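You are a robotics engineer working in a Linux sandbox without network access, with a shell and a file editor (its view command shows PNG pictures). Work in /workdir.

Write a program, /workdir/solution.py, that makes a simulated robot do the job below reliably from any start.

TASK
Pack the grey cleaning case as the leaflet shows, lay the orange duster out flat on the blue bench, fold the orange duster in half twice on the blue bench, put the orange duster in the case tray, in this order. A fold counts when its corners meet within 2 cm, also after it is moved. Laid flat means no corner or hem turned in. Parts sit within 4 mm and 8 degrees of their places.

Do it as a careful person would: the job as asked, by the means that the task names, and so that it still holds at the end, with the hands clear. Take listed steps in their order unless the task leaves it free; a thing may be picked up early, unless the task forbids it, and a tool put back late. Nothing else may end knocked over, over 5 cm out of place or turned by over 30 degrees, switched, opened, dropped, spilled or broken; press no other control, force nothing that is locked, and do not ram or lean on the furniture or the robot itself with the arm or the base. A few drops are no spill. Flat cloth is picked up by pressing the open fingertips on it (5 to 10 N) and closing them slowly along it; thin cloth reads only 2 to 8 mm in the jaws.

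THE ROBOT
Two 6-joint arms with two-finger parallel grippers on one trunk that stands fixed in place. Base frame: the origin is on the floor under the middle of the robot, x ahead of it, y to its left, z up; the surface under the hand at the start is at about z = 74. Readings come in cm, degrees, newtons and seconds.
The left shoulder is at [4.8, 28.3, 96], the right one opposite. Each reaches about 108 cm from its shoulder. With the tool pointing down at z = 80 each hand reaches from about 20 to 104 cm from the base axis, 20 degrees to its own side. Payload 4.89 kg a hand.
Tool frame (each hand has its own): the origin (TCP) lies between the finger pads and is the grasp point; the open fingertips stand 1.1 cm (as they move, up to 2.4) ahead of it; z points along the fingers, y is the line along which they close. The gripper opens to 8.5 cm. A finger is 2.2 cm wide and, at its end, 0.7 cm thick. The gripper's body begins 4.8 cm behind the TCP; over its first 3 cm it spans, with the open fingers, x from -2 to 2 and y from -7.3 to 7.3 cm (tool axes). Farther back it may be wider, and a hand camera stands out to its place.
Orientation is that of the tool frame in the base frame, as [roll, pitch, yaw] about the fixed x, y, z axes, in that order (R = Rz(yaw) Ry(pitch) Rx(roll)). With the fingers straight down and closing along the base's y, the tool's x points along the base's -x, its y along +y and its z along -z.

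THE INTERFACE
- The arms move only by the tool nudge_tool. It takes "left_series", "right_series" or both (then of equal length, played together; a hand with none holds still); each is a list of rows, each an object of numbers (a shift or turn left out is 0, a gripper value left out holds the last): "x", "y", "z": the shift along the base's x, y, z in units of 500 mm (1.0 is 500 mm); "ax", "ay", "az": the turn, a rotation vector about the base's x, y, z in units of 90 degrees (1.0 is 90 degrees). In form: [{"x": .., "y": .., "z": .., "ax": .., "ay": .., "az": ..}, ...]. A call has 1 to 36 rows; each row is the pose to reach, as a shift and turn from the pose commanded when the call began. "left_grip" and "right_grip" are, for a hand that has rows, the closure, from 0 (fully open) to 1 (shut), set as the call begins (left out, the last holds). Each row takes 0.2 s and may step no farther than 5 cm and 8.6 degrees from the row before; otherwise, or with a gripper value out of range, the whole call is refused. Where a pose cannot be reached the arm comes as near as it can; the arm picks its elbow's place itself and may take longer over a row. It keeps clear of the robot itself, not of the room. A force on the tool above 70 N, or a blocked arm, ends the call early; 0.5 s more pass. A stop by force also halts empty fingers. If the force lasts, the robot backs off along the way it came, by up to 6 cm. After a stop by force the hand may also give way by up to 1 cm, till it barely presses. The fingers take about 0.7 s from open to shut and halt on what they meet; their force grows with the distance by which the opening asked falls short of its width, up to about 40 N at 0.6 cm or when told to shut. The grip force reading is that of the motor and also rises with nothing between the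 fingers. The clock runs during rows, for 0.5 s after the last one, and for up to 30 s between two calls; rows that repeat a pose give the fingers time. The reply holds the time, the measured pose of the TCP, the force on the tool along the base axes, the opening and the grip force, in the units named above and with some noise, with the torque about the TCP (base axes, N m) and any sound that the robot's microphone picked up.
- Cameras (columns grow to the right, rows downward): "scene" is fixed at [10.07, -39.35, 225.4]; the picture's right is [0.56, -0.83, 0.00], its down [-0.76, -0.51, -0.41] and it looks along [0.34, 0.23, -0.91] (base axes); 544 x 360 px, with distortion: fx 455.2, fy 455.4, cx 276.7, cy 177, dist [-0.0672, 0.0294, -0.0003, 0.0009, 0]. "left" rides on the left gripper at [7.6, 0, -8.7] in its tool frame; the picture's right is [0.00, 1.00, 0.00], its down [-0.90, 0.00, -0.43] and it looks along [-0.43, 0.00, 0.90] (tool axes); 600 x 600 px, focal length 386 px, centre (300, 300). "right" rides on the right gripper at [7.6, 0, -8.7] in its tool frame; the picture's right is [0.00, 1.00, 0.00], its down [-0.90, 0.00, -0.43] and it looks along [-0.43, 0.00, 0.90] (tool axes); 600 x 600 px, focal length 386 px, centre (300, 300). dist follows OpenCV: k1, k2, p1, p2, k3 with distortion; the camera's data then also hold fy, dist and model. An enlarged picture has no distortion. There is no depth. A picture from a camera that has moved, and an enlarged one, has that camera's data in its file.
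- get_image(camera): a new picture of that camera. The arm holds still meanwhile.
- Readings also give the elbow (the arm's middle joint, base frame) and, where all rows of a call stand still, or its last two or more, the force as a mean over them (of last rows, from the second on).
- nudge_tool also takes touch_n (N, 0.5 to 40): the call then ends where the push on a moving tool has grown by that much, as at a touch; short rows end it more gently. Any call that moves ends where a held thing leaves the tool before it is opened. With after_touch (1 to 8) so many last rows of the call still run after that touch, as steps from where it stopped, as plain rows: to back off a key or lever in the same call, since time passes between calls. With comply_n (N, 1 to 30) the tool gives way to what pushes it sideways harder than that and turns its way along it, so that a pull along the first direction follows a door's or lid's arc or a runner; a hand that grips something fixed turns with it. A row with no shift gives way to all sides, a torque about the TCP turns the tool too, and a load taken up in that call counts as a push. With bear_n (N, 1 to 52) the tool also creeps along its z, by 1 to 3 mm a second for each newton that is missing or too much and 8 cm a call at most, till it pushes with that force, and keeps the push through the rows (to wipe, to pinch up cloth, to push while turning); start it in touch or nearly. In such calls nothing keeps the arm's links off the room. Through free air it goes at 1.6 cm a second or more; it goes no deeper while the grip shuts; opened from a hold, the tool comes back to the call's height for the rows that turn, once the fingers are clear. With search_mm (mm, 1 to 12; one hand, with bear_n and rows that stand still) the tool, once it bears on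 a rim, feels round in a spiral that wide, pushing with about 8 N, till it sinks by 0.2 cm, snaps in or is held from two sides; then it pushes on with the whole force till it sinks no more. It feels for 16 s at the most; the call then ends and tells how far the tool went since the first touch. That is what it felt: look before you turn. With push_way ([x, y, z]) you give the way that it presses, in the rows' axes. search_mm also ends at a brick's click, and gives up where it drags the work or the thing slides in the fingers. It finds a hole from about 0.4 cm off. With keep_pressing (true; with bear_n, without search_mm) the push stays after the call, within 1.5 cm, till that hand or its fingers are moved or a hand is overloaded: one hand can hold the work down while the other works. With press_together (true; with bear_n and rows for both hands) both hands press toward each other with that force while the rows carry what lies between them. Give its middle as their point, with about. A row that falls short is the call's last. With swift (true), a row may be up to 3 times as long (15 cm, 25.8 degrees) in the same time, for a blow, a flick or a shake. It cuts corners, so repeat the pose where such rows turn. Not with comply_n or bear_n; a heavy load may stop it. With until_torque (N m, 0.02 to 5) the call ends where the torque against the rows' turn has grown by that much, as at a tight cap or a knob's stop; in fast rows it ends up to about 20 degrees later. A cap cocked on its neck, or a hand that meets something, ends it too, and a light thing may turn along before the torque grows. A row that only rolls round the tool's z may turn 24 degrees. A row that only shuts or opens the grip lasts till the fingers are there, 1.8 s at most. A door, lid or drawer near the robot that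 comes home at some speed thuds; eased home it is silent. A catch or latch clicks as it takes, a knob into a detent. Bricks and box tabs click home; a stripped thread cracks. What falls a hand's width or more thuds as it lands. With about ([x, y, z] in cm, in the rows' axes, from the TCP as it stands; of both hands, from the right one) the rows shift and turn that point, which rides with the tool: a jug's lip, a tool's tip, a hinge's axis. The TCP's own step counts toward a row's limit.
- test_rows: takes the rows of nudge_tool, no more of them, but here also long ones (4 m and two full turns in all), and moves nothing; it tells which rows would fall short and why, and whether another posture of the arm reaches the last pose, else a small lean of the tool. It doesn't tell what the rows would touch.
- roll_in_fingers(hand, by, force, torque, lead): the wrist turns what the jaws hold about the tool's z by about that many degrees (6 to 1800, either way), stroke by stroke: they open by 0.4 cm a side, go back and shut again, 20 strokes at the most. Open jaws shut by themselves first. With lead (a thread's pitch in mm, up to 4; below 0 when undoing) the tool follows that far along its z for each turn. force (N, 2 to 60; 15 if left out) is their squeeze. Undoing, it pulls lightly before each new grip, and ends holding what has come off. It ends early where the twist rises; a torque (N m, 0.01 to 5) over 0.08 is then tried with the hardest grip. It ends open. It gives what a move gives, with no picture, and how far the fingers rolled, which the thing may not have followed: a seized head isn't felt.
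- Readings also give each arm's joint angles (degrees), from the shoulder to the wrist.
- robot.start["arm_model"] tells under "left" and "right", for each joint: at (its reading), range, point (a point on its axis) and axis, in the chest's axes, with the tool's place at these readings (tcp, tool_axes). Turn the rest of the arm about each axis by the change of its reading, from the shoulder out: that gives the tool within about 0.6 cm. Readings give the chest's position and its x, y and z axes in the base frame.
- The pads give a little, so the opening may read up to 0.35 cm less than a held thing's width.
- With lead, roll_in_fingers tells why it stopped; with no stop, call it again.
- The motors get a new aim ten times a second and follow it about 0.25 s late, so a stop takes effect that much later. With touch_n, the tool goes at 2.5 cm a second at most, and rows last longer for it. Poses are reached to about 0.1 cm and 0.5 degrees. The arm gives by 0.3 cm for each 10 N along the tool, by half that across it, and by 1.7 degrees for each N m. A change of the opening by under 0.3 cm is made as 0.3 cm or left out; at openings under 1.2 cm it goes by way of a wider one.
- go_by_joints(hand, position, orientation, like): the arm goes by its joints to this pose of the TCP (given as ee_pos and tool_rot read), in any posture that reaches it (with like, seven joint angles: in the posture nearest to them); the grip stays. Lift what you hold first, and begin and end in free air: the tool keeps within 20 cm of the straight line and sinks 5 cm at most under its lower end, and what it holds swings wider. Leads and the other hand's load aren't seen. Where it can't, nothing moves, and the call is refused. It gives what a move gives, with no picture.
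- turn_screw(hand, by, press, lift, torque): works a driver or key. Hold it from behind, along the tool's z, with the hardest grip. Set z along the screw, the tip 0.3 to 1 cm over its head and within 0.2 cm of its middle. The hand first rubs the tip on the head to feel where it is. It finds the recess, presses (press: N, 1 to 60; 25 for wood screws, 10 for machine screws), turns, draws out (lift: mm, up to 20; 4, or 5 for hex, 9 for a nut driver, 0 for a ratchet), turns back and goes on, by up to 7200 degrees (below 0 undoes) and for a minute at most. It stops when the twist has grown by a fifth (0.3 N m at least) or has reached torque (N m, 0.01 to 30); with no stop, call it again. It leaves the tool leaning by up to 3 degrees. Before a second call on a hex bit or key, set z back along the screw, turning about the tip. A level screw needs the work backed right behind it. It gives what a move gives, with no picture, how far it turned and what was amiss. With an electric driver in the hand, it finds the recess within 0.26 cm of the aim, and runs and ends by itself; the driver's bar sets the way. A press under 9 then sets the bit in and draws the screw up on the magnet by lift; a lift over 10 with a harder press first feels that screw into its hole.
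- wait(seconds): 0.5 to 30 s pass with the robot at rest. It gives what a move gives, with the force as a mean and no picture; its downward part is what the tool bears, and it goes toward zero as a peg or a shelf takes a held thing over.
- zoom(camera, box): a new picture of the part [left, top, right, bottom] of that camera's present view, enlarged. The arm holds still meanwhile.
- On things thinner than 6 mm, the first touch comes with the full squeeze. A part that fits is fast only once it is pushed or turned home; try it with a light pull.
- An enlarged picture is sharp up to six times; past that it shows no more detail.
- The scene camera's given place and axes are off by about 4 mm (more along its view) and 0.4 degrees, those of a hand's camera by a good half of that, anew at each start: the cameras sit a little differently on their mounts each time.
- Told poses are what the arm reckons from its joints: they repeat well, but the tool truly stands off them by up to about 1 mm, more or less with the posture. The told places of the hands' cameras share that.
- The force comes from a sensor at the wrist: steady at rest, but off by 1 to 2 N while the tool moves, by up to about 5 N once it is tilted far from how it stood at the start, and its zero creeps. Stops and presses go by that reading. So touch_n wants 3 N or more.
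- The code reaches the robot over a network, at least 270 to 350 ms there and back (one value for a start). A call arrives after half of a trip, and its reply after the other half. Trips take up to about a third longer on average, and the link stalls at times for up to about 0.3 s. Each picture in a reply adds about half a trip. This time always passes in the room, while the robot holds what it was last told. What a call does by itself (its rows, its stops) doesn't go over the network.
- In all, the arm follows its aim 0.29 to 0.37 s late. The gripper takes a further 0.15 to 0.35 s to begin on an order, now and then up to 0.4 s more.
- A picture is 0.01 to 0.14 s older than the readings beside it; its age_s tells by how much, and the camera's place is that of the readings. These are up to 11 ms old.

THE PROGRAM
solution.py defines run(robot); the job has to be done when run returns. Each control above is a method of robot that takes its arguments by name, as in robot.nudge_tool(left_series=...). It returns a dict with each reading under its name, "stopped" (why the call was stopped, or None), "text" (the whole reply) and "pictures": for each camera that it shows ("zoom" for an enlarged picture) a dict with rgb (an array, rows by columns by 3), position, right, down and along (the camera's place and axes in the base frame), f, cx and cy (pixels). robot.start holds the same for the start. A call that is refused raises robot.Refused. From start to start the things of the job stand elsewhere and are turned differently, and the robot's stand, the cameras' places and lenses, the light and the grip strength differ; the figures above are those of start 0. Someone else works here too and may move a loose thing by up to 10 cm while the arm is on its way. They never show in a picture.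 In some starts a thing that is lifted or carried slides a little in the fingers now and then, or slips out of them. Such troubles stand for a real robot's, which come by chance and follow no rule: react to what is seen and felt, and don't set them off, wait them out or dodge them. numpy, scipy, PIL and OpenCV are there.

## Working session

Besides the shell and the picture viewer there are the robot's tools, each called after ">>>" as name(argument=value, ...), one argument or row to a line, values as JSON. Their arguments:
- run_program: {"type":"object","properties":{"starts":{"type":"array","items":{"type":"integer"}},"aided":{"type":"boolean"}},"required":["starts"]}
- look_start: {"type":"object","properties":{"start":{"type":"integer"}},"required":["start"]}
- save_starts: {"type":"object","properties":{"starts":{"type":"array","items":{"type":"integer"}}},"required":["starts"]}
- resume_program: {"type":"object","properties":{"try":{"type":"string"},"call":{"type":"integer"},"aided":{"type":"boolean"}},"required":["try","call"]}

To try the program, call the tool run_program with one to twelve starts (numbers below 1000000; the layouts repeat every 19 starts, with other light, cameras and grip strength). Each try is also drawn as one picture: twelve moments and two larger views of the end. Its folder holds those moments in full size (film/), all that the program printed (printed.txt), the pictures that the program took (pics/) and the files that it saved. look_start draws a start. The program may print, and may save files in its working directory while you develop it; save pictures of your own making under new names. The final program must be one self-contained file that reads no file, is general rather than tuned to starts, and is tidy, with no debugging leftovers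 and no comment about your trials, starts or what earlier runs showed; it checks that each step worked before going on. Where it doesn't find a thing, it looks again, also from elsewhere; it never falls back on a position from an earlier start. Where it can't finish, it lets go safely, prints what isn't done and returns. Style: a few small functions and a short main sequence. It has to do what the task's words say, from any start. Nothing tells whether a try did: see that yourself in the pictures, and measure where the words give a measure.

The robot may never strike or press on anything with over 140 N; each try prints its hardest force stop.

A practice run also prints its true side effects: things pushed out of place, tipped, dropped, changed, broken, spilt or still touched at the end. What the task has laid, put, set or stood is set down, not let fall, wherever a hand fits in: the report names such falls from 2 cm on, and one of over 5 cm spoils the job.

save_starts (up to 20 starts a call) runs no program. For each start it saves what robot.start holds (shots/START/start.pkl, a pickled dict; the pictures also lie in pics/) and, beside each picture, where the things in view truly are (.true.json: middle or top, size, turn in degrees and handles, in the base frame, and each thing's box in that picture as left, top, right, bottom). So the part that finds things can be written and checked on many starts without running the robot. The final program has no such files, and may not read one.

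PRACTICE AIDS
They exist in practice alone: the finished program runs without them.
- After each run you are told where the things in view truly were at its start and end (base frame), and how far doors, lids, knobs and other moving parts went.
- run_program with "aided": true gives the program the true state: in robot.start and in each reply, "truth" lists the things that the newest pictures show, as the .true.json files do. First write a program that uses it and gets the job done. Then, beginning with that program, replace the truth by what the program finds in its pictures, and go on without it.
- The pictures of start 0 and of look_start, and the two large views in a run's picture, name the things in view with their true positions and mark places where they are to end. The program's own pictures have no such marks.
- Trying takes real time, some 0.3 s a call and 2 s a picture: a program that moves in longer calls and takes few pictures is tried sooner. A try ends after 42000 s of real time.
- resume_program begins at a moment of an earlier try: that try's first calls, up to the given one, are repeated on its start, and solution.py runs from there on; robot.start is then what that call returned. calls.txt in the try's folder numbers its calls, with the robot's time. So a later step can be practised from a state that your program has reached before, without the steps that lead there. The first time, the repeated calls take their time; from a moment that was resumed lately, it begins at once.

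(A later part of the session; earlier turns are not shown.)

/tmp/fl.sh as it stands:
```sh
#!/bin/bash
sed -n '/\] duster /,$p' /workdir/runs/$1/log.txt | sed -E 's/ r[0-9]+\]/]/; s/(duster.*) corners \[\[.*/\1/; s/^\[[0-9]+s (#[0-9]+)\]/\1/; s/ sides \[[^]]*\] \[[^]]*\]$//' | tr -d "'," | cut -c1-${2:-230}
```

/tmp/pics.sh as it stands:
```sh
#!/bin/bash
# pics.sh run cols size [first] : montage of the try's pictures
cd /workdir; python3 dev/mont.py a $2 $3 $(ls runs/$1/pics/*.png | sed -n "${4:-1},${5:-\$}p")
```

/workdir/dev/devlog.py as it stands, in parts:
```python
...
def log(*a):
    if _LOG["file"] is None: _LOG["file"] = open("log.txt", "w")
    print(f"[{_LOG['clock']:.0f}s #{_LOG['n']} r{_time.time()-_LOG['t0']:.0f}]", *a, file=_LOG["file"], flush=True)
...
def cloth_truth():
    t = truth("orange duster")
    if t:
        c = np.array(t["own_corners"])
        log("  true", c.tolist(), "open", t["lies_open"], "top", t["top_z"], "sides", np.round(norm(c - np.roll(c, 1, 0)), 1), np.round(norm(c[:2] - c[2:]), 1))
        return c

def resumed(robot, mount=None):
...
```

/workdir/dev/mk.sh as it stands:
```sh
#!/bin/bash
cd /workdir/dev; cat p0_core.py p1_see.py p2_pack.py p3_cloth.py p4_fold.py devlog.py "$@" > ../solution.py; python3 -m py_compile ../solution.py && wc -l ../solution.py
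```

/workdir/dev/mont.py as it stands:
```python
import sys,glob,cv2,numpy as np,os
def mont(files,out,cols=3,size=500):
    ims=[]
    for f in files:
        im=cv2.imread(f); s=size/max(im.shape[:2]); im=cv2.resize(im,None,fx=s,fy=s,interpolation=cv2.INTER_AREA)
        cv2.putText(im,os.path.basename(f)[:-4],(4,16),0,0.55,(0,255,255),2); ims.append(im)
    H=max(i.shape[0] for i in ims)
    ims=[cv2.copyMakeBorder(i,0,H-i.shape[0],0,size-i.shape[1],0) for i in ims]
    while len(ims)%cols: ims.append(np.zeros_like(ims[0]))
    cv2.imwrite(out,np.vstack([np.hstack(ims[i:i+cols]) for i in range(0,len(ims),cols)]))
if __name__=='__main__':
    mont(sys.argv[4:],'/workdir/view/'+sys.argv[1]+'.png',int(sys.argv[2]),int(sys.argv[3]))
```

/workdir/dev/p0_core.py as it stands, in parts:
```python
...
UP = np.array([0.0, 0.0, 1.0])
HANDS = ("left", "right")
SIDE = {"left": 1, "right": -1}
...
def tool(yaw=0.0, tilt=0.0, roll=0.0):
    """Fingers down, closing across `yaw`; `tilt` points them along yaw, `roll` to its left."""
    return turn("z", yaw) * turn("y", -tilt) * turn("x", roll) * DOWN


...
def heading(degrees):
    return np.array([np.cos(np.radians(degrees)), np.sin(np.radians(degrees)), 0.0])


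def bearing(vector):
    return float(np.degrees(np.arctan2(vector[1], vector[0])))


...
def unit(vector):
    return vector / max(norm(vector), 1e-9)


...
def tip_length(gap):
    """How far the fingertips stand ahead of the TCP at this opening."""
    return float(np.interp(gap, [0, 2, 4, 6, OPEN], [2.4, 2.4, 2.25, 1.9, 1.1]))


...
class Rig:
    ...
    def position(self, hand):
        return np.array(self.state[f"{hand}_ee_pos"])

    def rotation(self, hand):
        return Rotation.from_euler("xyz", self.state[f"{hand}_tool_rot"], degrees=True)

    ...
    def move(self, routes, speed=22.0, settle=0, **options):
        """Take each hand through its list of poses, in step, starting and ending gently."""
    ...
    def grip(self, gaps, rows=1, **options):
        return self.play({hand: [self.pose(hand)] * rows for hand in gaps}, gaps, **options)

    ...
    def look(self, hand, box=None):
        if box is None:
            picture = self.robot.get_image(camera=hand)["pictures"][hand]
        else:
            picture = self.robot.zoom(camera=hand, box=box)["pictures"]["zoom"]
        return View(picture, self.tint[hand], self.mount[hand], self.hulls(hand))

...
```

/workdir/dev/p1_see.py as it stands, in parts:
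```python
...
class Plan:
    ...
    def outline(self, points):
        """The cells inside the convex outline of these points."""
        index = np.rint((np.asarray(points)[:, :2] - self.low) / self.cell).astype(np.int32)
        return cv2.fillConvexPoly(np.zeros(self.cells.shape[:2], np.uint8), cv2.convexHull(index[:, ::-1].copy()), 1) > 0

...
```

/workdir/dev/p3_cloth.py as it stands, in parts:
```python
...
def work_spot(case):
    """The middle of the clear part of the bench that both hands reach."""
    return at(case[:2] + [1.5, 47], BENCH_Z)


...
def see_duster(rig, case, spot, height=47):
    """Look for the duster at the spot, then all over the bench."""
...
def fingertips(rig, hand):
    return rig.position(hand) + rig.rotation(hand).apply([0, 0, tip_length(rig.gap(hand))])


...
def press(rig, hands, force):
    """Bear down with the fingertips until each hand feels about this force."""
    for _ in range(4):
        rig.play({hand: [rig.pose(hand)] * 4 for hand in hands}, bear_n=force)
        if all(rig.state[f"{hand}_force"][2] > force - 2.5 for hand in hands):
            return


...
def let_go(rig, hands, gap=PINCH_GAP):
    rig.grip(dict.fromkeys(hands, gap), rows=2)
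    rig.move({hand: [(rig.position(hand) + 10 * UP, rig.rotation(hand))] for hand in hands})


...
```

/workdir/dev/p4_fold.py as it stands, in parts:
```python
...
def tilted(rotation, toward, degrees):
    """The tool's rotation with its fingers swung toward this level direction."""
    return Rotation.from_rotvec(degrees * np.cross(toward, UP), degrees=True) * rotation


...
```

View /workdir/view/a.png

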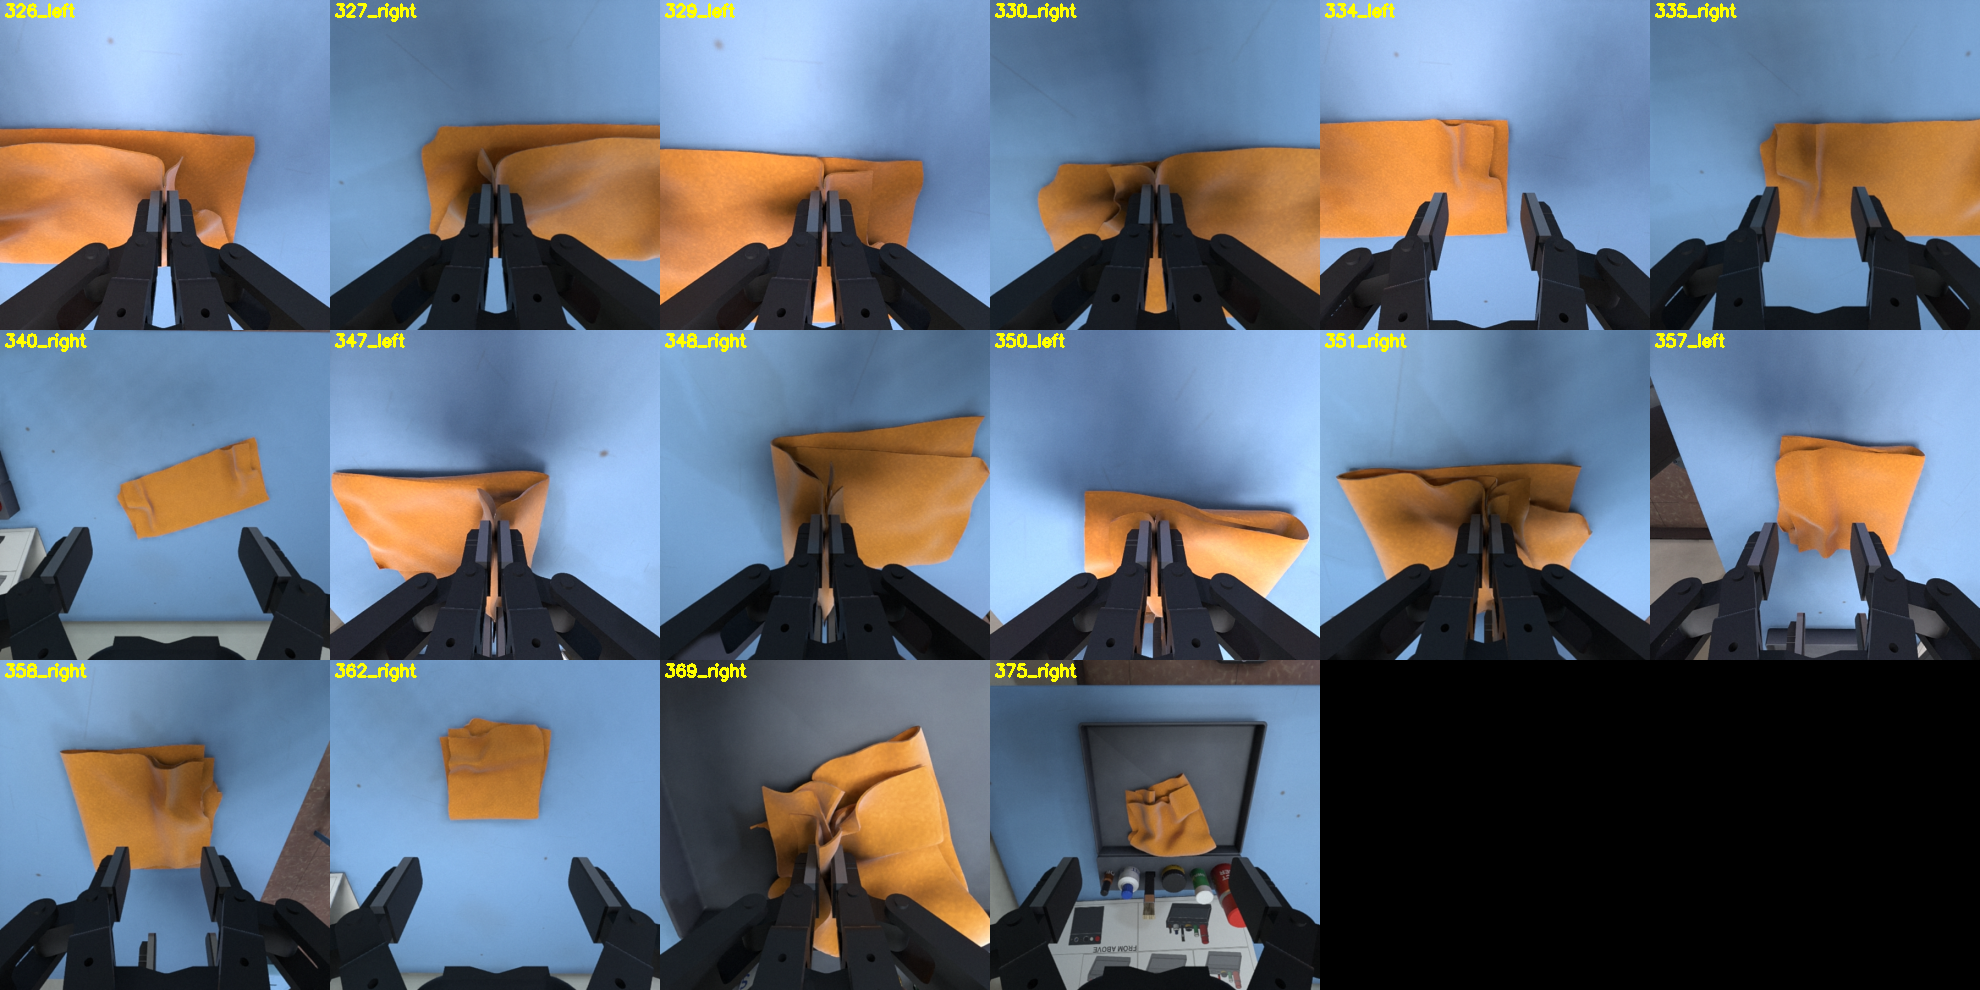

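```bash
cd /workdir; cp dev/p4_fold.py dev/old_laying2.txt; cat > dev/x4.py <<'E'

def run(robot):
    rig = resumed(robot, [0.08, -0.011, -0.168, 0.229, 0.14, 0.066]); case = np.array([58.33, -33.54, 0])
    # (hem side, lateral inset, (depth of inner pad, gap, tilt) for left and right)
    for n, lat, tests in ((-1, 1.2, ((2.0, 3.0, 2), (3.0, 4.0, 2))), (1, 7.0, ((1.5, 3.0, 2), (2.5, 3.5, 0))), (-1, 7.0, ((2.2, 2.0, 0), (2.5, 3.5, 4))), (1, 1.2, ((2.8, 2.5, 0), (3.5, 3.2, 0)))):
        duster = see_duster(rig, case, work_spot(case))
        way = heading(0 if n > 0 else 180)
        ends = sorted(duster.corners[np.argsort(-duster.corners @ way)[:2]], key=lambda c: -c[1])
        across = unit(ends[0] - ends[1]); out = np.cross(across, UP) * n
        routes = {}
        for hand, end, (depth, gap, tilt) in zip(HANDS, ends, tests):
            line = end - lat * SIDE[hand] * across
            near = duster.outline[(abs((duster.outline - line) @ across) < 0.8) & (abs((duster.outline - line) @ out) < 3)]
            edge = line + np.max((near - line) @ out) * out
            r = tilted(tool(bearing(-SIDE[hand] * across), 5), -out, tilt)
            spot = edge - (depth - gap / 2) * out
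            routes[hand] = [(spot + z * UP - r.apply([0, 0, tip_length(gap)]), r) for z in (20, 8, 0.8)]
        rig.move(routes, gaps={h: t[1] for h, t in zip(HANDS, tests)}, settle=1)
        press(rig, HANDS, 8)
        rig.grip(dict.fromkeys(HANDS, 0), rows=3, bear_n=8)
        g0 = [(rig.gap(h), rig.state[h + "_gripper_force"]) for h in HANDS]
        weak = [h for h in HANDS if rig.state[f"{h}_gripper_force"] < 20 and rig.gap(h) > 0.04]
        if weak:
            rig.grip({h: rig.gap(h) + 0.35 for h in weak}); rig.grip(dict.fromkeys(weak, 0))
        rig.move({h: [(rig.position(h) + 5 * UP - 2 * out, rig.rotation(h))] for h in HANDS}, settle=1)
        log("TEST", n, lat, tests, g0, [(rig.gap(h), rig.state[h + "_gripper_force"]) for h in HANDS]); 
        for h in HANDS: rig.look(h, [200, 230, 400, 430])
        cloth_truth(); log("tips", [np.round(fingertips(rig, h), 1).tolist() for h in HANDS])
        rig.move({h: [(rig.position(h) - 4.3 * UP + 1.5 * out, rig.rotation(h))] for h in HANDS}, settle=1)
        let_go(rig, HANDS)
    see_duster(rig, case, work_spot(case))
E
dev/mk.sh x4.py
```

```text
1424 ../solution.py
```

>>> resume_program(
  try="008_start3",
  call=267,
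  aided=true,
)

```text
start 3: the program ran to its end; ended at 808 s after 57 calls; force stops 0; side effects: none; picture: runs/021_start3/film.png
truly, at the start (base frame, cm): contact cleaner can middle [49.1, 33.6, 80.2], turned -89.0 degrees; swab tube middle [44.9, 0.9, 78.4], turned 133.0 degrees; polish jar middle [57.0, 7.4, 76.7], turned 74.0 degrees; dusting brush middle [56.8, 24.8, 74.8], turned -117.0 degrees; spirit bottle middle [50.3, 40.6, 78.1], turned 8.0 degrees; dial oil vial middle [51.6, 16.1, 77.9], turned -91.0 degrees; orange duster middle [69.6, 23.5, 76.1], its own corners [[65.3, 21.3, 74.1], [71.4, 15.5, 74.1], [63.8, 23.5, 74.7], [72.0, 34.8, 74.1]], 23% lying open; blue bench top [74.8, -3.5, 74.0], turned -90.0 degrees; case tray top [54.7, -34.0, 74.4], turned -90.0 degrees; grey cleaning case middle [58.3, -34.0, 75.8], turned -90.0 degrees; leaflet middle [87.1, -39.0, 87.3], turned -87.0 degrees
truly, at the end (base frame, cm): contact cleaner can middle [68.6, -24.0, 80.8], turned 57.0 degrees; swab tube middle [68.5, -28.4, 79.0], turned 123.0 degrees; polish jar middle [68.6, -32.8, 77.4], turned 76.0 degrees; dusting brush middle [68.6, -36.9, 80.7], turned -90.0 degrees; spirit bottle middle [68.6, -40.4, 78.7], turned 8.0 degrees; dial oil vial middle [68.6, -44.1, 78.5], turned 79.0 degrees; orange duster middle [58.2, 12.7, 74.2], its own corners [[46.3, -3.5, 74.1], [72.3, 1.5, 74.9], [70.0, 28.7, 74.3], [42.5, 24.7, 74.3]], 94% lying open; blue bench top [74.8, -3.5, 74.0], turned -90.0 degrees; case tray top [54.7, -33.6, 74.4], turned -90.0 degrees
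```

```bash
cd /workdir; /tmp/fl.sh 021_start3 | grep -v duster; /tmp/pics.sh 021_start3 6 330 5
```

```text
#4   true [[43.5 -1.9 74.1] [71.1 -1.1 75.4] [71.8 27.4 74.5] [43.2 26.7 74.3]] open 0.98 top 75.4
#9 TEST -1 1.2 ((2.0 3.0 2) (3.0 4.0 2)) [(0.15 31.2) (0.15 30.9)] [(0.15 30.8) (0.15 30.4)]
#11   true [[46.6 -1.8 78.9] [69.8 -0.2 75.3] [69.8 28.4 74.5] [45.9 24.9 80.6]] open 0.87 top 80.6
#11 tips [[46.0 25.0 78.9] [46.6 -0.3 78.8]]
#18   true [[42.2 -1.7 74.1] [69.7 -0.2 75.4] [69.8 28.4 74.5] [41.1 26.5 74.4]] open 0.98 top 75.4
#22 TEST 1 7.0 ((1.5 3.0 2) (2.5 3.5 0)) [(0.15 31.0) (0.21 30.8)] [(0.15 30.6) (0.21 30.6)]
#24   true [[45.9 -3.6 74.1] [69.9 1.7 76.7] [69.8 27.4 78.1] [42.6 24.8 74.3]] open 0.84 top 80.0
#24 tips [[68.3 20.7 78.8] [68.0 6.4 78.6]]
#31   true [[45.8 -3.6 74.1] [71.5 0.9 74.9] [70.2 27.8 74.4] [42.6 24.7 74.3]] open 0.92 top 76.3
#35 TEST -1 7.0 ((2.2 2.0 0) (2.5 3.5 4)) [(0.03 0.2) (0.0 22.5)] [(0.0 0.0) (0.0 22.6)]
#37   true [[45.1 -3.3 74.1] [72.0 1.6 75.1] [69.5 28.8 74.5] [41.3 24.2 74.3]] open 0.94 top 75.5
#37 tips [[46.4 17.7 79.0] [47.4 3.7 78.7]]
#44   true [[45.1 -3.3 74.1] [72.0 1.6 75.1] [69.5 28.8 74.5] [41.3 24.2 74.3]] open 0.94 top 75.5
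#48 TEST 1 1.2 ((2.8 2.5 0) (3.5 3.2 0)) [(0.24 24.0) (0.21 31.1)] [(0.24 23.5) (0.21 30.6)]
#50   true [[46.5 -3.5 74.1] [68.8 1.5 78.8] [66.4 28.2 78.7] [42.5 24.7 74.3]] open 0.83 top 80.1
#50 tips [[66.5 26.7 78.9] [68.7 2.1 78.7]]
#57   true [[46.3 -3.5 74.1] [72.3 1.5 74.9] [70.0 28.7 74.3] [42.5 24.7 74.3]] open 0.94 top 75.3
```

View /workdir/view/a.png

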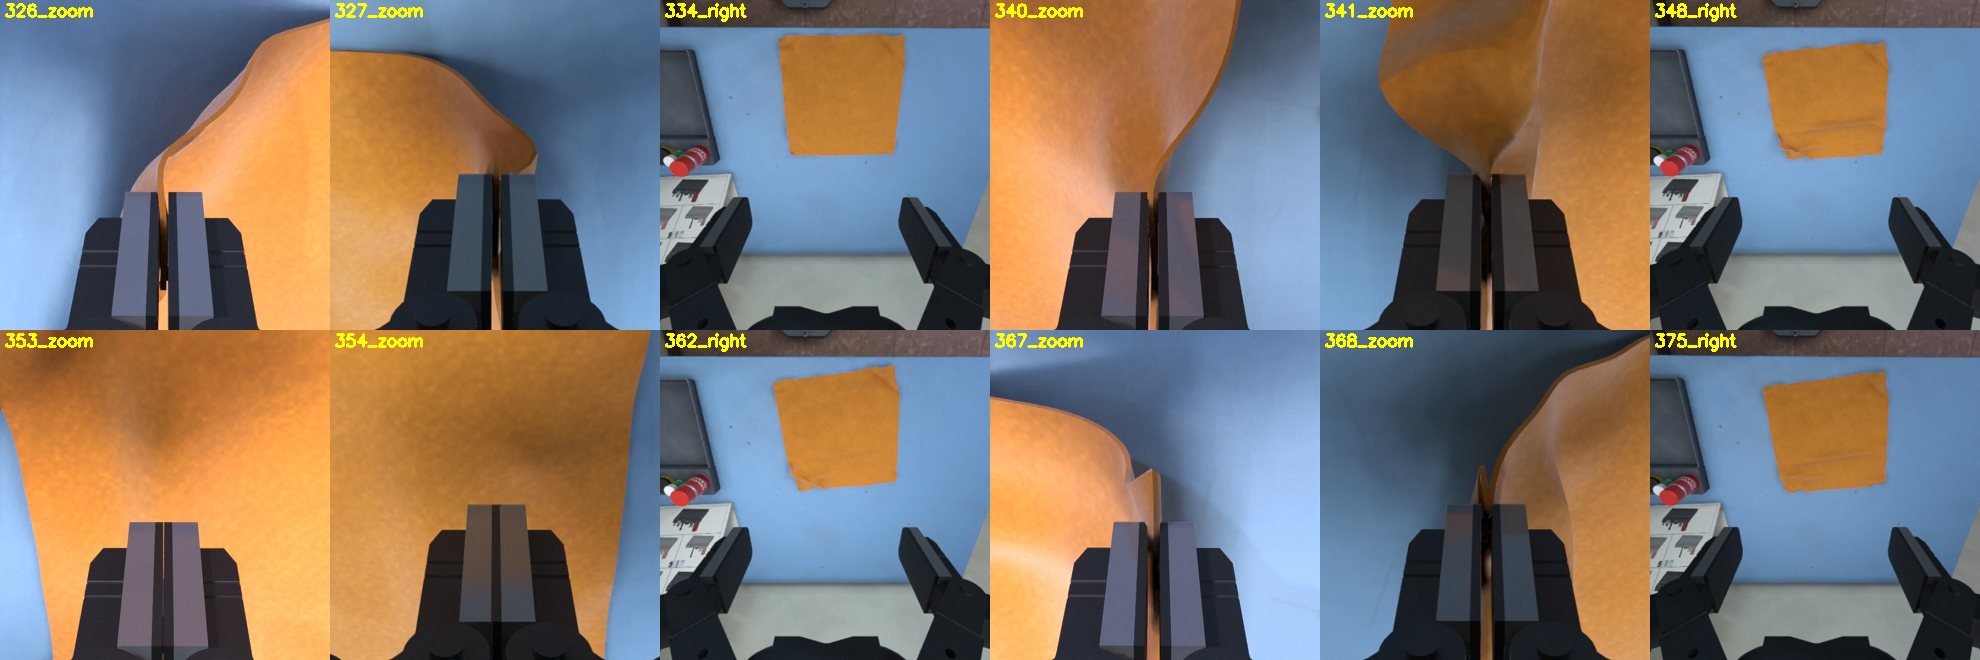

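```bash
cd /workdir/dev; wc -l *.py; cat p0_core.py
```

```text
   58 base.py
   29 cm.py
   18 data.py
   51 devlog.py
   21 exp1.py
   31 exp2.py
   15 geo.py
    9 main_pack.py
   12 mont.py
   20 offline.py
  287 p0_core.py
  364 p1_see.py
  360 p2_pack.py
  249 p3_cloth.py
   82 p4_fold.py
   89 x1.py
   10 x2.py
   13 x3.py
   31 x4.py
 1749 total
"""Pack the cleaning case, lay the duster flat, fold it twice and put it in the case's tray.

Lengths are in cm and angles in degrees, in the robot's base frame. A tool pose is a pair
(position, Rotation).
"""
from collections import namedtuple
from copy import deepcopy
from itertools import permutations, product

import cv2
import numpy as np
from scipy.ndimage import distance_transform_edt, gaussian_filter1d, map_coordinates, maximum_filter
from scipy.optimize import least_squares
from scipy.spatial.transform import Rotation

BENCH_Z = 74.0
UP = np.array([0.0, 0.0, 1.0])
HANDS = ("left", "right")
SIDE = {"left": 1, "right": -1}
OTHER = {"left": "right", "right": "left"}
OPEN = 8.5
ROW_TIME = 0.2


class Failed(Exception):
    """A step did not work and cannot be put right."""


# ---------------------------------------------------------------- geometry

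def turn(axis, degrees):
    return Rotation.from_euler(axis, degrees, degrees=True)


DOWN = turn("y", 180)


def tool(yaw=0.0, tilt=0.0, roll=0.0):
    """Fingers down, closing across `yaw`; `tilt` points them along yaw, `roll` to its left."""
    return turn("z", yaw) * turn("y", -tilt) * turn("x", roll) * DOWN


def at(point, z):
    return np.array([point[0], point[1], z], float)


def heading(degrees):
    return np.array([np.cos(np.radians(degrees)), np.sin(np.radians(degrees)), 0.0])


def bearing(vector):
    return float(np.degrees(np.arctan2(vector[1], vector[0])))


def wrap(degrees, period=360):
    return (degrees + period / 2) % period - period / 2


def norm(vectors):
    return np.linalg.norm(vectors, axis=-1)


def unit(vector):
    return vector / max(norm(vector), 1e-9)


def swing(start, end):
    """The shortest rotation that takes one direction to another."""
    return Rotation.align_vectors([end], [start])[0]


def ring(count):
    angles = np.arange(count) * 2 * np.pi / count
    return np.stack([np.cos(angles), np.sin(angles), 0 * angles], axis=1)


def tip_length(gap):
    """How far the fingertips stand ahead of the TCP at this opening."""
    return float(np.interp(gap, [0, 2, 4, 6, OPEN], [2.4, 2.4, 2.25, 1.9, 1.1]))


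def climb(score, start, steps, halvings):
    """Pattern search for the maximum of `score`; returns the value and the place."""
    place, steps = np.array(start, float), np.array(steps, float)
    best = score(place)
    for _ in range(halvings):
        for _ in range(12):
            trials = [place + sign * move for move in np.diag(steps) if move.any() for sign in (1, -1)]
            values = [score(trial) for trial in trials]
            if max(values) <= best:
                break
            best, place = max(values), trials[int(np.argmax(values))]
        steps /= 2
    return best, place


def reaches(hand, position, rotation):
    """Whether the pose lies well inside the arm's reach and its wrist's range."""
    finger, side = rotation.apply(UP), SIDE[hand]
    wrist = position - 24.2 * finger - [6.0, 42.0 * side, 96.0]
    distance = norm(wrist[:2])
    if distance < 24:
        return False
    shoulder = bearing(wrist) + side * np.degrees(np.arcsin(12.7 / distance))
    across = heading(shoulder + 90)
    forearm_end = wrist - 10 * unit(np.cross(finger, across))
    stretch = np.hypot(forearm_end @ heading(shoulder), forearm_end[2])
    twist = bearing(rotation.apply([0, 1, 0])) - 90
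    return 16 < stretch < 79.5 and abs(wrap(twist) - shoulder) < 165 and abs(finger @ across) < 0.94


# ---------------------------------------------------------------- pictures

UNSEEN, BENCH, RED, GREEN, YELLOW, WHITE, BLUE, DARK, BROWN, ORANGE, GREY = range(11)


def log_colours(rgb):
    """Warmth (red over blue), greenness and lightness of each pixel, as logarithms."""
    red, green, blue = np.log(cv2.GaussianBlur(rgb.astype(np.float32), (0, 0), 0.9) + 4).transpose(2, 0, 1)
    return red - blue, green - (red + blue) / 2, (red + green + blue) / 3


def bench_tint(rgb):
    """Warmth and greenness of the blue bench as this camera shows it."""
    warm, green, light = log_colours(rgb)
    blue = (warm < -0.15) & (abs(green) < 0.1) & (light > np.median(light))
    return np.median(warm[blue]), np.median(green[blue])


class View:
    """A hand camera's picture, placed in the base frame and sorted into colours."""

    def __init__(self, picture, tint, mount, hand_hulls):
        self.picture = picture
        self.focal, self.centre = picture["f"], np.array([picture["cx"], picture["cy"]]) - 0.5
        self.grey = cv2.GaussianBlur(picture["rgb"].astype(np.float32).mean(axis=2), (0, 0), 0.8)
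        self.remount(mount)
        self.colours = self.sort_colours(tint)
        for hull in hand_hulls:
            self.fill(self.colours, hull, UNSEEN)

    def remount(self, mount):
        """Correct the told camera by a shift and a turn in its own axes."""
        told = np.array([self.picture[name] for name in ("right", "down", "along")])
        self.position = self.picture["position"] + mount[:3] @ told
        self.axes = Rotation.from_rotvec(mount[3:], degrees=True).as_matrix() @ told

    def sort_colours(self, tint):
        warm, green, light = log_colours(self.picture["rgb"])
        warm, green = warm - tint[0], green - tint[1]
        like_bench = (abs(warm) < 0.16) & (abs(green) < 0.06)
        lit = like_bench & (light > 4.2)
        light -= np.median(light[lit]) if lit.mean() > 0.02 else 5.0
        rules = [
            (like_bench & (light > -0.85), BENCH),
            ((green > 0.09) & (warm < 0.35), GREEN),
            ((green < -0.09) & (warm < 0.05) & (light > -1.2), BLUE),
            ((green < -0.22) & (warm > 0.25), RED),
            ((warm > 0.85) & (green > -0.11) & (warm / 2 - green > 0.48), ORANGE),
            ((warm > 0.55) & (green > 0.0), YELLOW),
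            ((warm > 0.5) & (green < -0.07) & (light < -0.3), BROWN),
            (light > -0.25, WHITE),
        ]
        return np.select(*zip(*rules), DARK).astype(np.uint8)

    def pixels(self, points):
        local = (np.asarray(points, float) - self.position) @ self.axes.T
        return self.centre + self.focal * local[..., :2] / np.maximum(local[..., 2:], 0.5)

    def rays(self, pixels):
        flat = (np.asarray(pixels, float) - self.centre) / self.focal
        return np.concatenate([flat, np.ones_like(flat[..., :1])], axis=-1) @ self.axes

    def on_level(self, pixels, z):
        """Where the pixels' rays meet the level plane at height z."""
        rays = self.rays(pixels)
        return self.position + rays * (z - self.position[2]) / np.minimum(rays[..., 2:], -1e-3)

    def ground(self, z):
        """Where each pixel's ray meets the level plane at height z."""
        return self.on_level(np.moveaxis(np.indices(self.colours.shape)[::-1], 0, -1), z)

    def sample(self, image, points, order=0):
        """The image's values at these points of the room; 0 outside the picture."""
        pixels = self.pixels(points)
        return map_coordinates(image, [pixels[..., 1], pixels[..., 0]], order=order)

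    def fill(self, image, points, value, origin=(0, 0)):
        """Paint the outline of a convex body into an image."""
        corners = np.clip((self.pixels(points) - origin) * 16, -1e5, 1e5)
        cv2.fillConvexPoly(image, cv2.convexHull(np.round(corners).astype(np.int32)), int(value), shift=4)


# ---------------------------------------------------------------- arms

class Rig:
    """Both arms and their cameras."""

    def __init__(self, robot):
        self.robot, self.state = robot, robot.start
        self.tint = {hand: bench_tint(robot.start["pictures"][hand]["rgb"]) for hand in HANDS}
        self.mount = {hand: np.zeros(6) for hand in HANDS}
        self.held = {}

    def position(self, hand):
        return np.array(self.state[f"{hand}_ee_pos"])

    def rotation(self, hand):
        return Rotation.from_euler("xyz", self.state[f"{hand}_tool_rot"], degrees=True)

    def pose(self, hand):
        return self.position(hand), self.rotation(hand)

    def gap(self, hand):
        return self.state[f"{hand}_finger_gap"]

    def play(self, paths, gaps=None, **options):
        """Run through one pose a row for each hand; returns why it was stopped, if it was."""
        options.update({f"{hand}_grip": float(np.clip(1 - gap / OPEN, 0, 1)) for hand, gap in (gaps or {}).items()})
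        for first in range(0, max(map(len, paths.values())), 36):
            for hand, path in paths.items():
                position, rotation = self.pose(hand)
                rows = [[*(p - position) / 50, *(r * rotation.inv()).as_rotvec(degrees=True) / 90]
                        for p, r in path[first:first + 36]]
                options[f"{hand}_series"] = [dict(zip(("x", "y", "z", "ax", "ay", "az"), map(float, row)))
                                             for row in rows]
            self.state = self.robot.nudge_tool(**options)
            if self.state["stopped"]:
                break
        return self.state["stopped"]

    def move(self, routes, speed=22.0, settle=0, **options):
        """Take each hand through its list of poses, in step, starting and ending gently."""
        keys = {hand: np.array([[*p, *(r * DOWN.inv()).as_rotvec(degrees=True)] for p, r in [self.pose(hand), *route]])
                for hand, route in routes.items()}
        legs = np.diff(list(keys.values()), axis=1)
        rows = np.maximum(norm(legs[..., :3]) / speed, norm(legs[..., 3:]) / 39).max(axis=0) / ROW_TIME
        times = []
        for leg, count in enumerate(rows):
            ease_in = [0.4] if leg == 0 and count > 1 else []
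            ease_out = [0.6, 0.25] if leg == len(rows) - 1 and count > 1 else []
            steps = np.array(ease_in + [1.0] * max(int(np.ceil(count - sum(ease_in + ease_out))), 1) + ease_out)
            times += list(leg + np.cumsum(steps) / steps.sum())
        times += [len(rows)] * settle
        paths = {}
        for hand, key in keys.items():
            values = np.stack([np.interp(times, range(len(key)), column) for column in key.T], axis=1)
            paths[hand] = [(value[:3], Rotation.from_rotvec(value[3:], degrees=True) * DOWN) for value in values]
        return self.play(paths, **options)

    def go(self, hand, *poses, gap=None, **options):
        return self.move({hand: poses}, gaps=None if gap is None else {hand: gap}, **options)

    def shift(self, hand, offset, **options):
        return self.go(hand, (self.position(hand) + offset, self.rotation(hand)), **options)

    def grip(self, gaps, rows=1, **options):
        return self.play({hand: [self.pose(hand)] * rows for hand in gaps}, gaps, **options)

    def hulls(self, hand):
        """Convex bodies that cover the gripper, to mask it in pictures."""
        position, rotation = self.pose(hand)
        half, tip = self.gap(hand) / 2, tip_length(self.gap(hand))
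        bodies = [product((-2.5, 2.5), (-4.2, 4.2), (-7.8, -4.6))]
        for side in (1, -1):
            bodies.append(product((-1.3, 1.3), (side * (half - 0.2), side * (half + 1.1)), (tip + 0.2, tip - 4)))
            bodies.append([*product((-2.1, 2.1), (side * (half - 0.2), side * (half + 3.2)), (tip - 3.7,)),
                           *product((-2.1, 2.1), (side * 0.5, side * 7.5), (-6.5,))])
        return [position + rotation.apply(list(body)) for body in bodies]

    def look(self, hand, box=None):
        if box is None:
            picture = self.robot.get_image(camera=hand)["pictures"][hand]
        else:
            picture = self.robot.zoom(camera=hand, box=box)["pictures"]["zoom"]
        return View(picture, self.tint[hand], self.mount[hand], self.hulls(hand))

    def look_at(self, hand, points, margin=25):
        """An enlarged picture that holds these points."""
        position, rotation = self.pose(hand)
        local = rotation.inv().apply(np.reshape(points, (-1, 3)) - position) - [7.6, 0, -8.7]
        local = local @ np.array([[0, 1, 0], [-0.902, 0, -0.431], [-0.431, 0, 0.902]]).T
        pixels = 300 + self.robot.start["pictures"][hand]["f"] * local[:, :2] / local[:, 2:]
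        half = float(np.clip(np.ptp(pixels, axis=0).max() / 2 + margin, 60, 300))
        middle = np.clip((pixels.min(axis=0) + pixels.max(axis=0)) / 2, half, 600 - half)
        return self.look(hand, [int(value) for value in (*(middle - half), *(middle + half))])
```

```bash
cd /workdir/dev; cat p3_cloth.py
```

```text
# ---------------------------------------------------------------- seeing the duster

DUSTER_SIDE = 29.1
# outline: points 0.25 cm apart, anticlockwise; corners: those of its four-sided hull, anticlockwise.
Duster = namedtuple("Duster", "outline centre area corners")
# A corner of the outline, the direction into the cloth from it, and its angle.
Tip = namedtuple("Tip", "point inward angle index")


def work_spot(case):
    """The middle of the clear part of the bench that both hands reach."""
    return at(case[:2] + [1.5, 47], BENCH_Z)


def trace(view, z):
    """The duster as it shows on the level z, and whether all of it is in view; None if it does not show."""
    mask = largest(cv2.morphologyEx((view.colours == ORANGE).astype(np.uint8), cv2.MORPH_OPEN, np.ones((3, 3))))
    if mask.sum() < 1500:
        return None, False
    contour = max(cv2.findContours(mask.astype(np.uint8), cv2.RETR_EXTERNAL, cv2.CHAIN_APPROX_NONE)[0], key=len)
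    points = gaussian_filter1d(view.on_level(contour[:, 0], z), 1.0, axis=0, mode="wrap")
    area = cv2.contourArea(points[:, :2].astype(np.float32), oriented=True)
    points = points[::int(np.sign(area))]
    along = np.cumsum(norm(points - np.roll(points, 1, axis=0)))
    outline = np.stack([np.interp(np.arange(0, along[-1], 0.25), along, column) for column in points.T], axis=1)
    middle_xy, _, yaw = cv2.minAreaRect(outline[:, :2].astype(np.float32))
    corners = np.array([outline[np.argmax(outline @ heading(yaw + 45 + 90 * k))] for k in range(4)])
    hidden = np.pad(view.colours == UNSEEN, 1, constant_values=True).astype(np.uint8)
    whole = not (cv2.dilate(hidden, np.ones((7, 7)))[1:-1, 1:-1] & mask).any()
    return Duster(outline, at(middle_xy, z), abs(area), corners), whole


def look_down(rig, case, spot, height):
    """A picture of the bench around the spot, taken by the right hand if it reaches."""
    poses = {hand: (at(spot + [-0.11 * height, 0.1 * height * SIDE[hand], 0], BENCH_Z + height), tool()) for hand in HANDS}
    hand = "right" if reaches("right", *poses["right"]) else "left"
    rig.move({hand: [poses[hand]], OTHER[hand]: [parked(OTHER[hand], case)]}, gaps=dict.fromkeys(HANDS, OPEN), settle=1)
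    return rig.look(hand)


def see_duster(rig, case, spot, height=47):
    """Look for the duster at the spot, then all over the bench."""
    withdraw(rig)
    for spot in [spot] + [at(case[:2] + offset, BENCH_Z) for offset in ((0, 45), (10, 70), (-3, 5), (20, 40))]:
        for _ in range(3):
            duster, whole = trace(look_down(rig, case, spot, height), BENCH_Z + 0.2)
            if duster is None or whole:
                break
            spot, height = duster.centre, 47
        if duster:
            log("duster", round(duster.area), "sides", np.round(sides(duster), 1), "corners", np.round(duster.corners[:, :2], 1).tolist())
            cloth_truth()
            return duster
    raise Failed("the duster is not in sight")


def sides(duster):
    return norm(np.roll(duster.corners, -1, axis=0) - duster.corners)


def tips(duster):
    """The outline's corners."""
    ahead, behind = (np.roll(duster.outline, shift, axis=0) - duster.outline for shift in (-14, 14))
    angles = np.degrees(np.arctan2(np.cross(ahead, behind)[:, 2], np.sum(ahead * behind, axis=1))) % 360
    sharpest = (angles == -maximum_filter(-angles, 21, mode="wrap")) & (angles < 140)
    return [Tip(duster.outline[i], unit(ahead[i] + behind[i]), angles[i], i) for i in np.flatnonzero(sharpest)]


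def lies_flat(duster):
    """Whether the outline is the whole square."""
    diagonals = norm(duster.corners[:2] - duster.corners[2:])
    return (sides(duster).min() > DUSTER_SIDE - 1.3 and diagonals.min() > DUSTER_SIDE * 2 ** 0.5 - 2.0
            and duster.area > 0.93 * DUSTER_SIDE ** 2)


# ---------------------------------------------------------------- handling the duster

PINCH_GAP = 4.0
PINCH_INSET = 4.0


def tips_at(hand, point, rotation, gap=0.0):
    """The tool pose that has the fingertips at the point, leaning outward if that is needed to reach it."""
    axis = unit(np.cross(point - [6, 42 * SIDE[hand], 0], UP))
    for lean in range(0, 41, 5):
        leaning = Rotation.from_rotvec(lean * axis, degrees=True) * rotation
        position = point - leaning.apply([0, 0, tip_length(gap)])
        if reaches(hand, position, leaning):
            return position, leaning
    return point - rotation.apply([0, 0, tip_length(gap)]), rotation


def closing_along(direction, prefer):
    """The yaw, nearest the preferred one, at which the fingers close along this direction."""
    return prefer + wrap(bearing(direction) - 90 - prefer, 180)


def fingertips(rig, hand):
    return rig.position(hand) + rig.rotation(hand).apply([0, 0, tip_length(rig.gap(hand))])


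def holds_cloth(rig, hand):
    return 0.04 < rig.gap(hand) < 3


def press(rig, hands, force):
    """Bear down with the fingertips until each hand feels about this force."""
    for _ in range(4):
        rig.play({hand: [rig.pose(hand)] * 4 for hand in hands}, bear_n=force)
        if all(rig.state[f"{hand}_force"][2] > force - 2.5 for hand in hands):
            return


def pinch(rig, case, grips, gap=PINCH_GAP):
    """Press each hand's open fingertips on the cloth at its (spot, rotation) and close them."""
    routes = {hand: [(spot + height * UP - rotation.apply([0, 0, tip_length(gap)]), rotation) for height in (22, 9, 1)]
              for hand, (spot, rotation) in grips.items()}
    rig.move({hand: routes.get(hand, [parked(hand, case)] * 3) for hand in HANDS}, gaps=dict.fromkeys(grips, gap), settle=1)
    if any(norm(rig.position(hand) - routes[hand][-1][0]) > 1.5 for hand in grips):
        raise Failed("the hands do not get to the duster")
    press(rig, grips, 8)
    paths = {}
    for hand, (spot, rotation) in grips.items():
        inward = unit(np.mean([other for other, _ in grips.values()], axis=0) - spot)
        give = gap / 2 * abs(inward @ rotation.apply([0, 1, 0])) * inward
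        paths[hand] = [(rig.position(hand) + give, rig.rotation(hand))] * 3
    rig.play(paths, dict.fromkeys(grips, 0), bear_n=8)
    weak = [hand for hand in grips if rig.state[f"{hand}_gripper_force"] < 20]
    if weak:
        rig.grip({hand: rig.gap(hand) + 0.35 for hand in weak})
        rig.grip(dict.fromkeys(weak, 0))
    log("pinched", {h: (np.round(s[:2], 1).tolist(), rig.gap(h), rig.state[h + "_gripper_force"], h in weak) for h, (s, y) in grips.items()})
    if not all(holds_cloth(rig, hand) for hand in grips):
        raise Failed("the fingers did not pick up the duster")


def carry_cloth(rig, routes, **options):
    """Take the fingertips through these (point, rotation), and check that they still hold the cloth."""
    stopped = rig.move({hand: [tips_at(hand, *step) for step in route] for hand, route in routes.items()}, **options)
    if not all(holds_cloth(rig, hand) for hand in routes) or stopped and "touch_n" not in options:
        raise Failed("the duster slipped out of the fingers")


def let_go(rig, hands, gap=PINCH_GAP):
    rig.grip(dict.fromkeys(hands, gap), rows=2)
    rig.move({hand: [(rig.position(hand) + 10 * UP, rig.rotation(hand))] for hand in hands})


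def put_cloth_down(rig, case):
    """After a failed step: lower what a hand still holds onto the bench, and let go."""
    for hand in HANDS:
        if holds_cloth(rig, hand) and rig.position(hand)[2] > BENCH_Z + 7:
            spot = work_spot(case) + [0, 13 * SIDE[hand], 0]
            rig.go(hand, (at(spot, rig.position(hand)[2]), rig.rotation(hand)), (at(spot, BENCH_Z + 5), rig.rotation(hand)))
    rig.grip(dict.fromkeys(HANDS, PINCH_GAP), rows=2)
    withdraw(rig)


def lay_route(end, way, hang, drag):
    """Fingertip points that sweep a cloth hanging this far onto the bench and draw it along the way to the end."""
    steps = ((hang + drag + 3, hang + 2), (hang + drag - 2, hang - 3), (0, 2.8), (0, 0.7))
    return [end - way * back + UP * height for back, height in steps]


def draw_out(rig, case, duster):
    """Hang the duster from one of its tips and lay it out along the bench."""
    for tip in sorted(tips(duster), key=lambda tip: 0.08 * max(tip.angle, 90) - norm(tip.point - duster.centre)):
        way = heading(-90 * np.sign(tip.inward[1]))
        change, spot = wrap(bearing(way) - bearing(-tip.inward)), tip.point + PINCH_INSET * tip.inward
        hand = next((hand for hand in (nearer_hand(spot - [0, 3, 0]), "left", "right")
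                     if reaches(hand, spot + 3 * UP, tool())), None)
        if hand:
            break
    else:
        raise Failed("the duster is out of reach")
    yaw = closing_along(tip.inward, -change / 2)
    pinch(rig, case, {hand: (spot, tool(yaw))})
    route = lay_route(work_spot(case) + 15 * way, way, 36, 10)
    route = [((spot + duster.centre) / 2 + 22 * UP, tool(yaw))] + [(point, tool(yaw + change)) for point in route]
    carry_cloth(rig, {hand: route})
    let_go(rig, [hand])


def edge_merit(duster, first, second):
    """How much the outline from one tip on to another looks like a whole hem of the duster."""
    between = np.roll(duster.outline, -first.index, axis=0)[:(second.index - first.index) % len(duster.outline)]
    chord = second.point - first.point
    bulge = abs(np.cross(unit(chord), between - first.point)[:, 2]).mean()
    span = norm(chord) - DUSTER_SIDE
    return -max(-0.5 * span, 3 * (span - 0.8)) - bulge - 0.08 * (abs(first.angle - 90) + abs(second.angle - 90))


def choose_hem(duster, held):
    """The two tips, left one first, that most look like the ends of a hem; or None. The hem last `held` counts less."""
    options = []
    for first, second in permutations(tips(duster), 2):
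        pair = sorted((first, second), key=lambda tip: -tip.point[1])
        outward = unit(np.cross(second.point - first.point, UP))
        if norm(first.point - second.point) > 19 and all(reaches(hand, tip.point + 2 * UP, tool()) for hand, tip in zip(HANDS, pair)):
            options.append((edge_merit(duster, first, second) - 1.5 * outward @ held, pair, outward))
    merit, pair, outward = max(options, key=lambda option: option[0], default=(-99, None, None))
    log("hem", round(merit, 1), pair and [(np.round(t.point[:2], 1).tolist(), round(t.angle)) for t in pair])
    return (pair, outward) if merit > -9 else None


def spread(rig, case, pair, outward):
    """Hang the duster from two tips, draw it taut and lay it out; returns the way it was laid."""
    way = heading(0 if outward[0] > 0 else 180)
    change = wrap(bearing(way) - bearing(outward))
    grips = {hand: (tip.point + PINCH_INSET * tip.inward, tool(closing_along(tip.inward, -30 * SIDE[hand] - change / 2)))
             for hand, tip in zip(HANDS, pair)}
    pinch(rig, case, grips)
    route = lay_route(work_spot(case) + 12.5 * way, way, 25.5, 7)

    def held_at(points, width):
        return {hand: [(point + [0, SIDE[hand] * width / 2, 0], turn("z", change) * rotation) for point in points]
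                for hand, (_, rotation) in grips.items()}

    width = min(norm(grips["left"][0] - grips["right"][0]), DUSTER_SIDE - 5) - 3
    carry_cloth(rig, {hand: [(spot + 10 * UP, rotation)] + held_at(route[:1], width)[hand]
                      for hand, (spot, rotation) in grips.items()})
    carry_cloth(rig, held_at(route[:1], DUSTER_SIDE - 3), touch_n=3)
    width = norm(fingertips(rig, "left") - fingertips(rig, "right"))
    log("taut", round(width, 1), [(rig.gap(h), rig.state[h + "_force"][1]) for h in HANDS])
    carry_cloth(rig, held_at(route[1:], width - 0.3), speed=18)
    let_go(rig, HANDS)
    return way


def lay_flat(rig, case, spot):
    """Spread the duster until it lies flat; returns it."""
    held, spreads = np.zeros(3), 0
    for _ in range(24):
        duster = see_duster(rig, case, spot)
        if lies_flat(duster):
            return duster
        hem = choose_hem(duster, held) if duster.area > 0.36 * DUSTER_SIDE ** 2 and spreads < 4 else None
        try:
            if hem:
                held, spreads = spread(rig, case, *hem), spreads + 1
            else:
                held, spreads = np.zeros(3), 0
                draw_out(rig, case, duster)
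        except Failed as failure:
            log("FAILED:", failure)
            put_cloth_down(rig, case)
        spot = work_spot(case)
    raise Failed("the duster does not lie flat")
```

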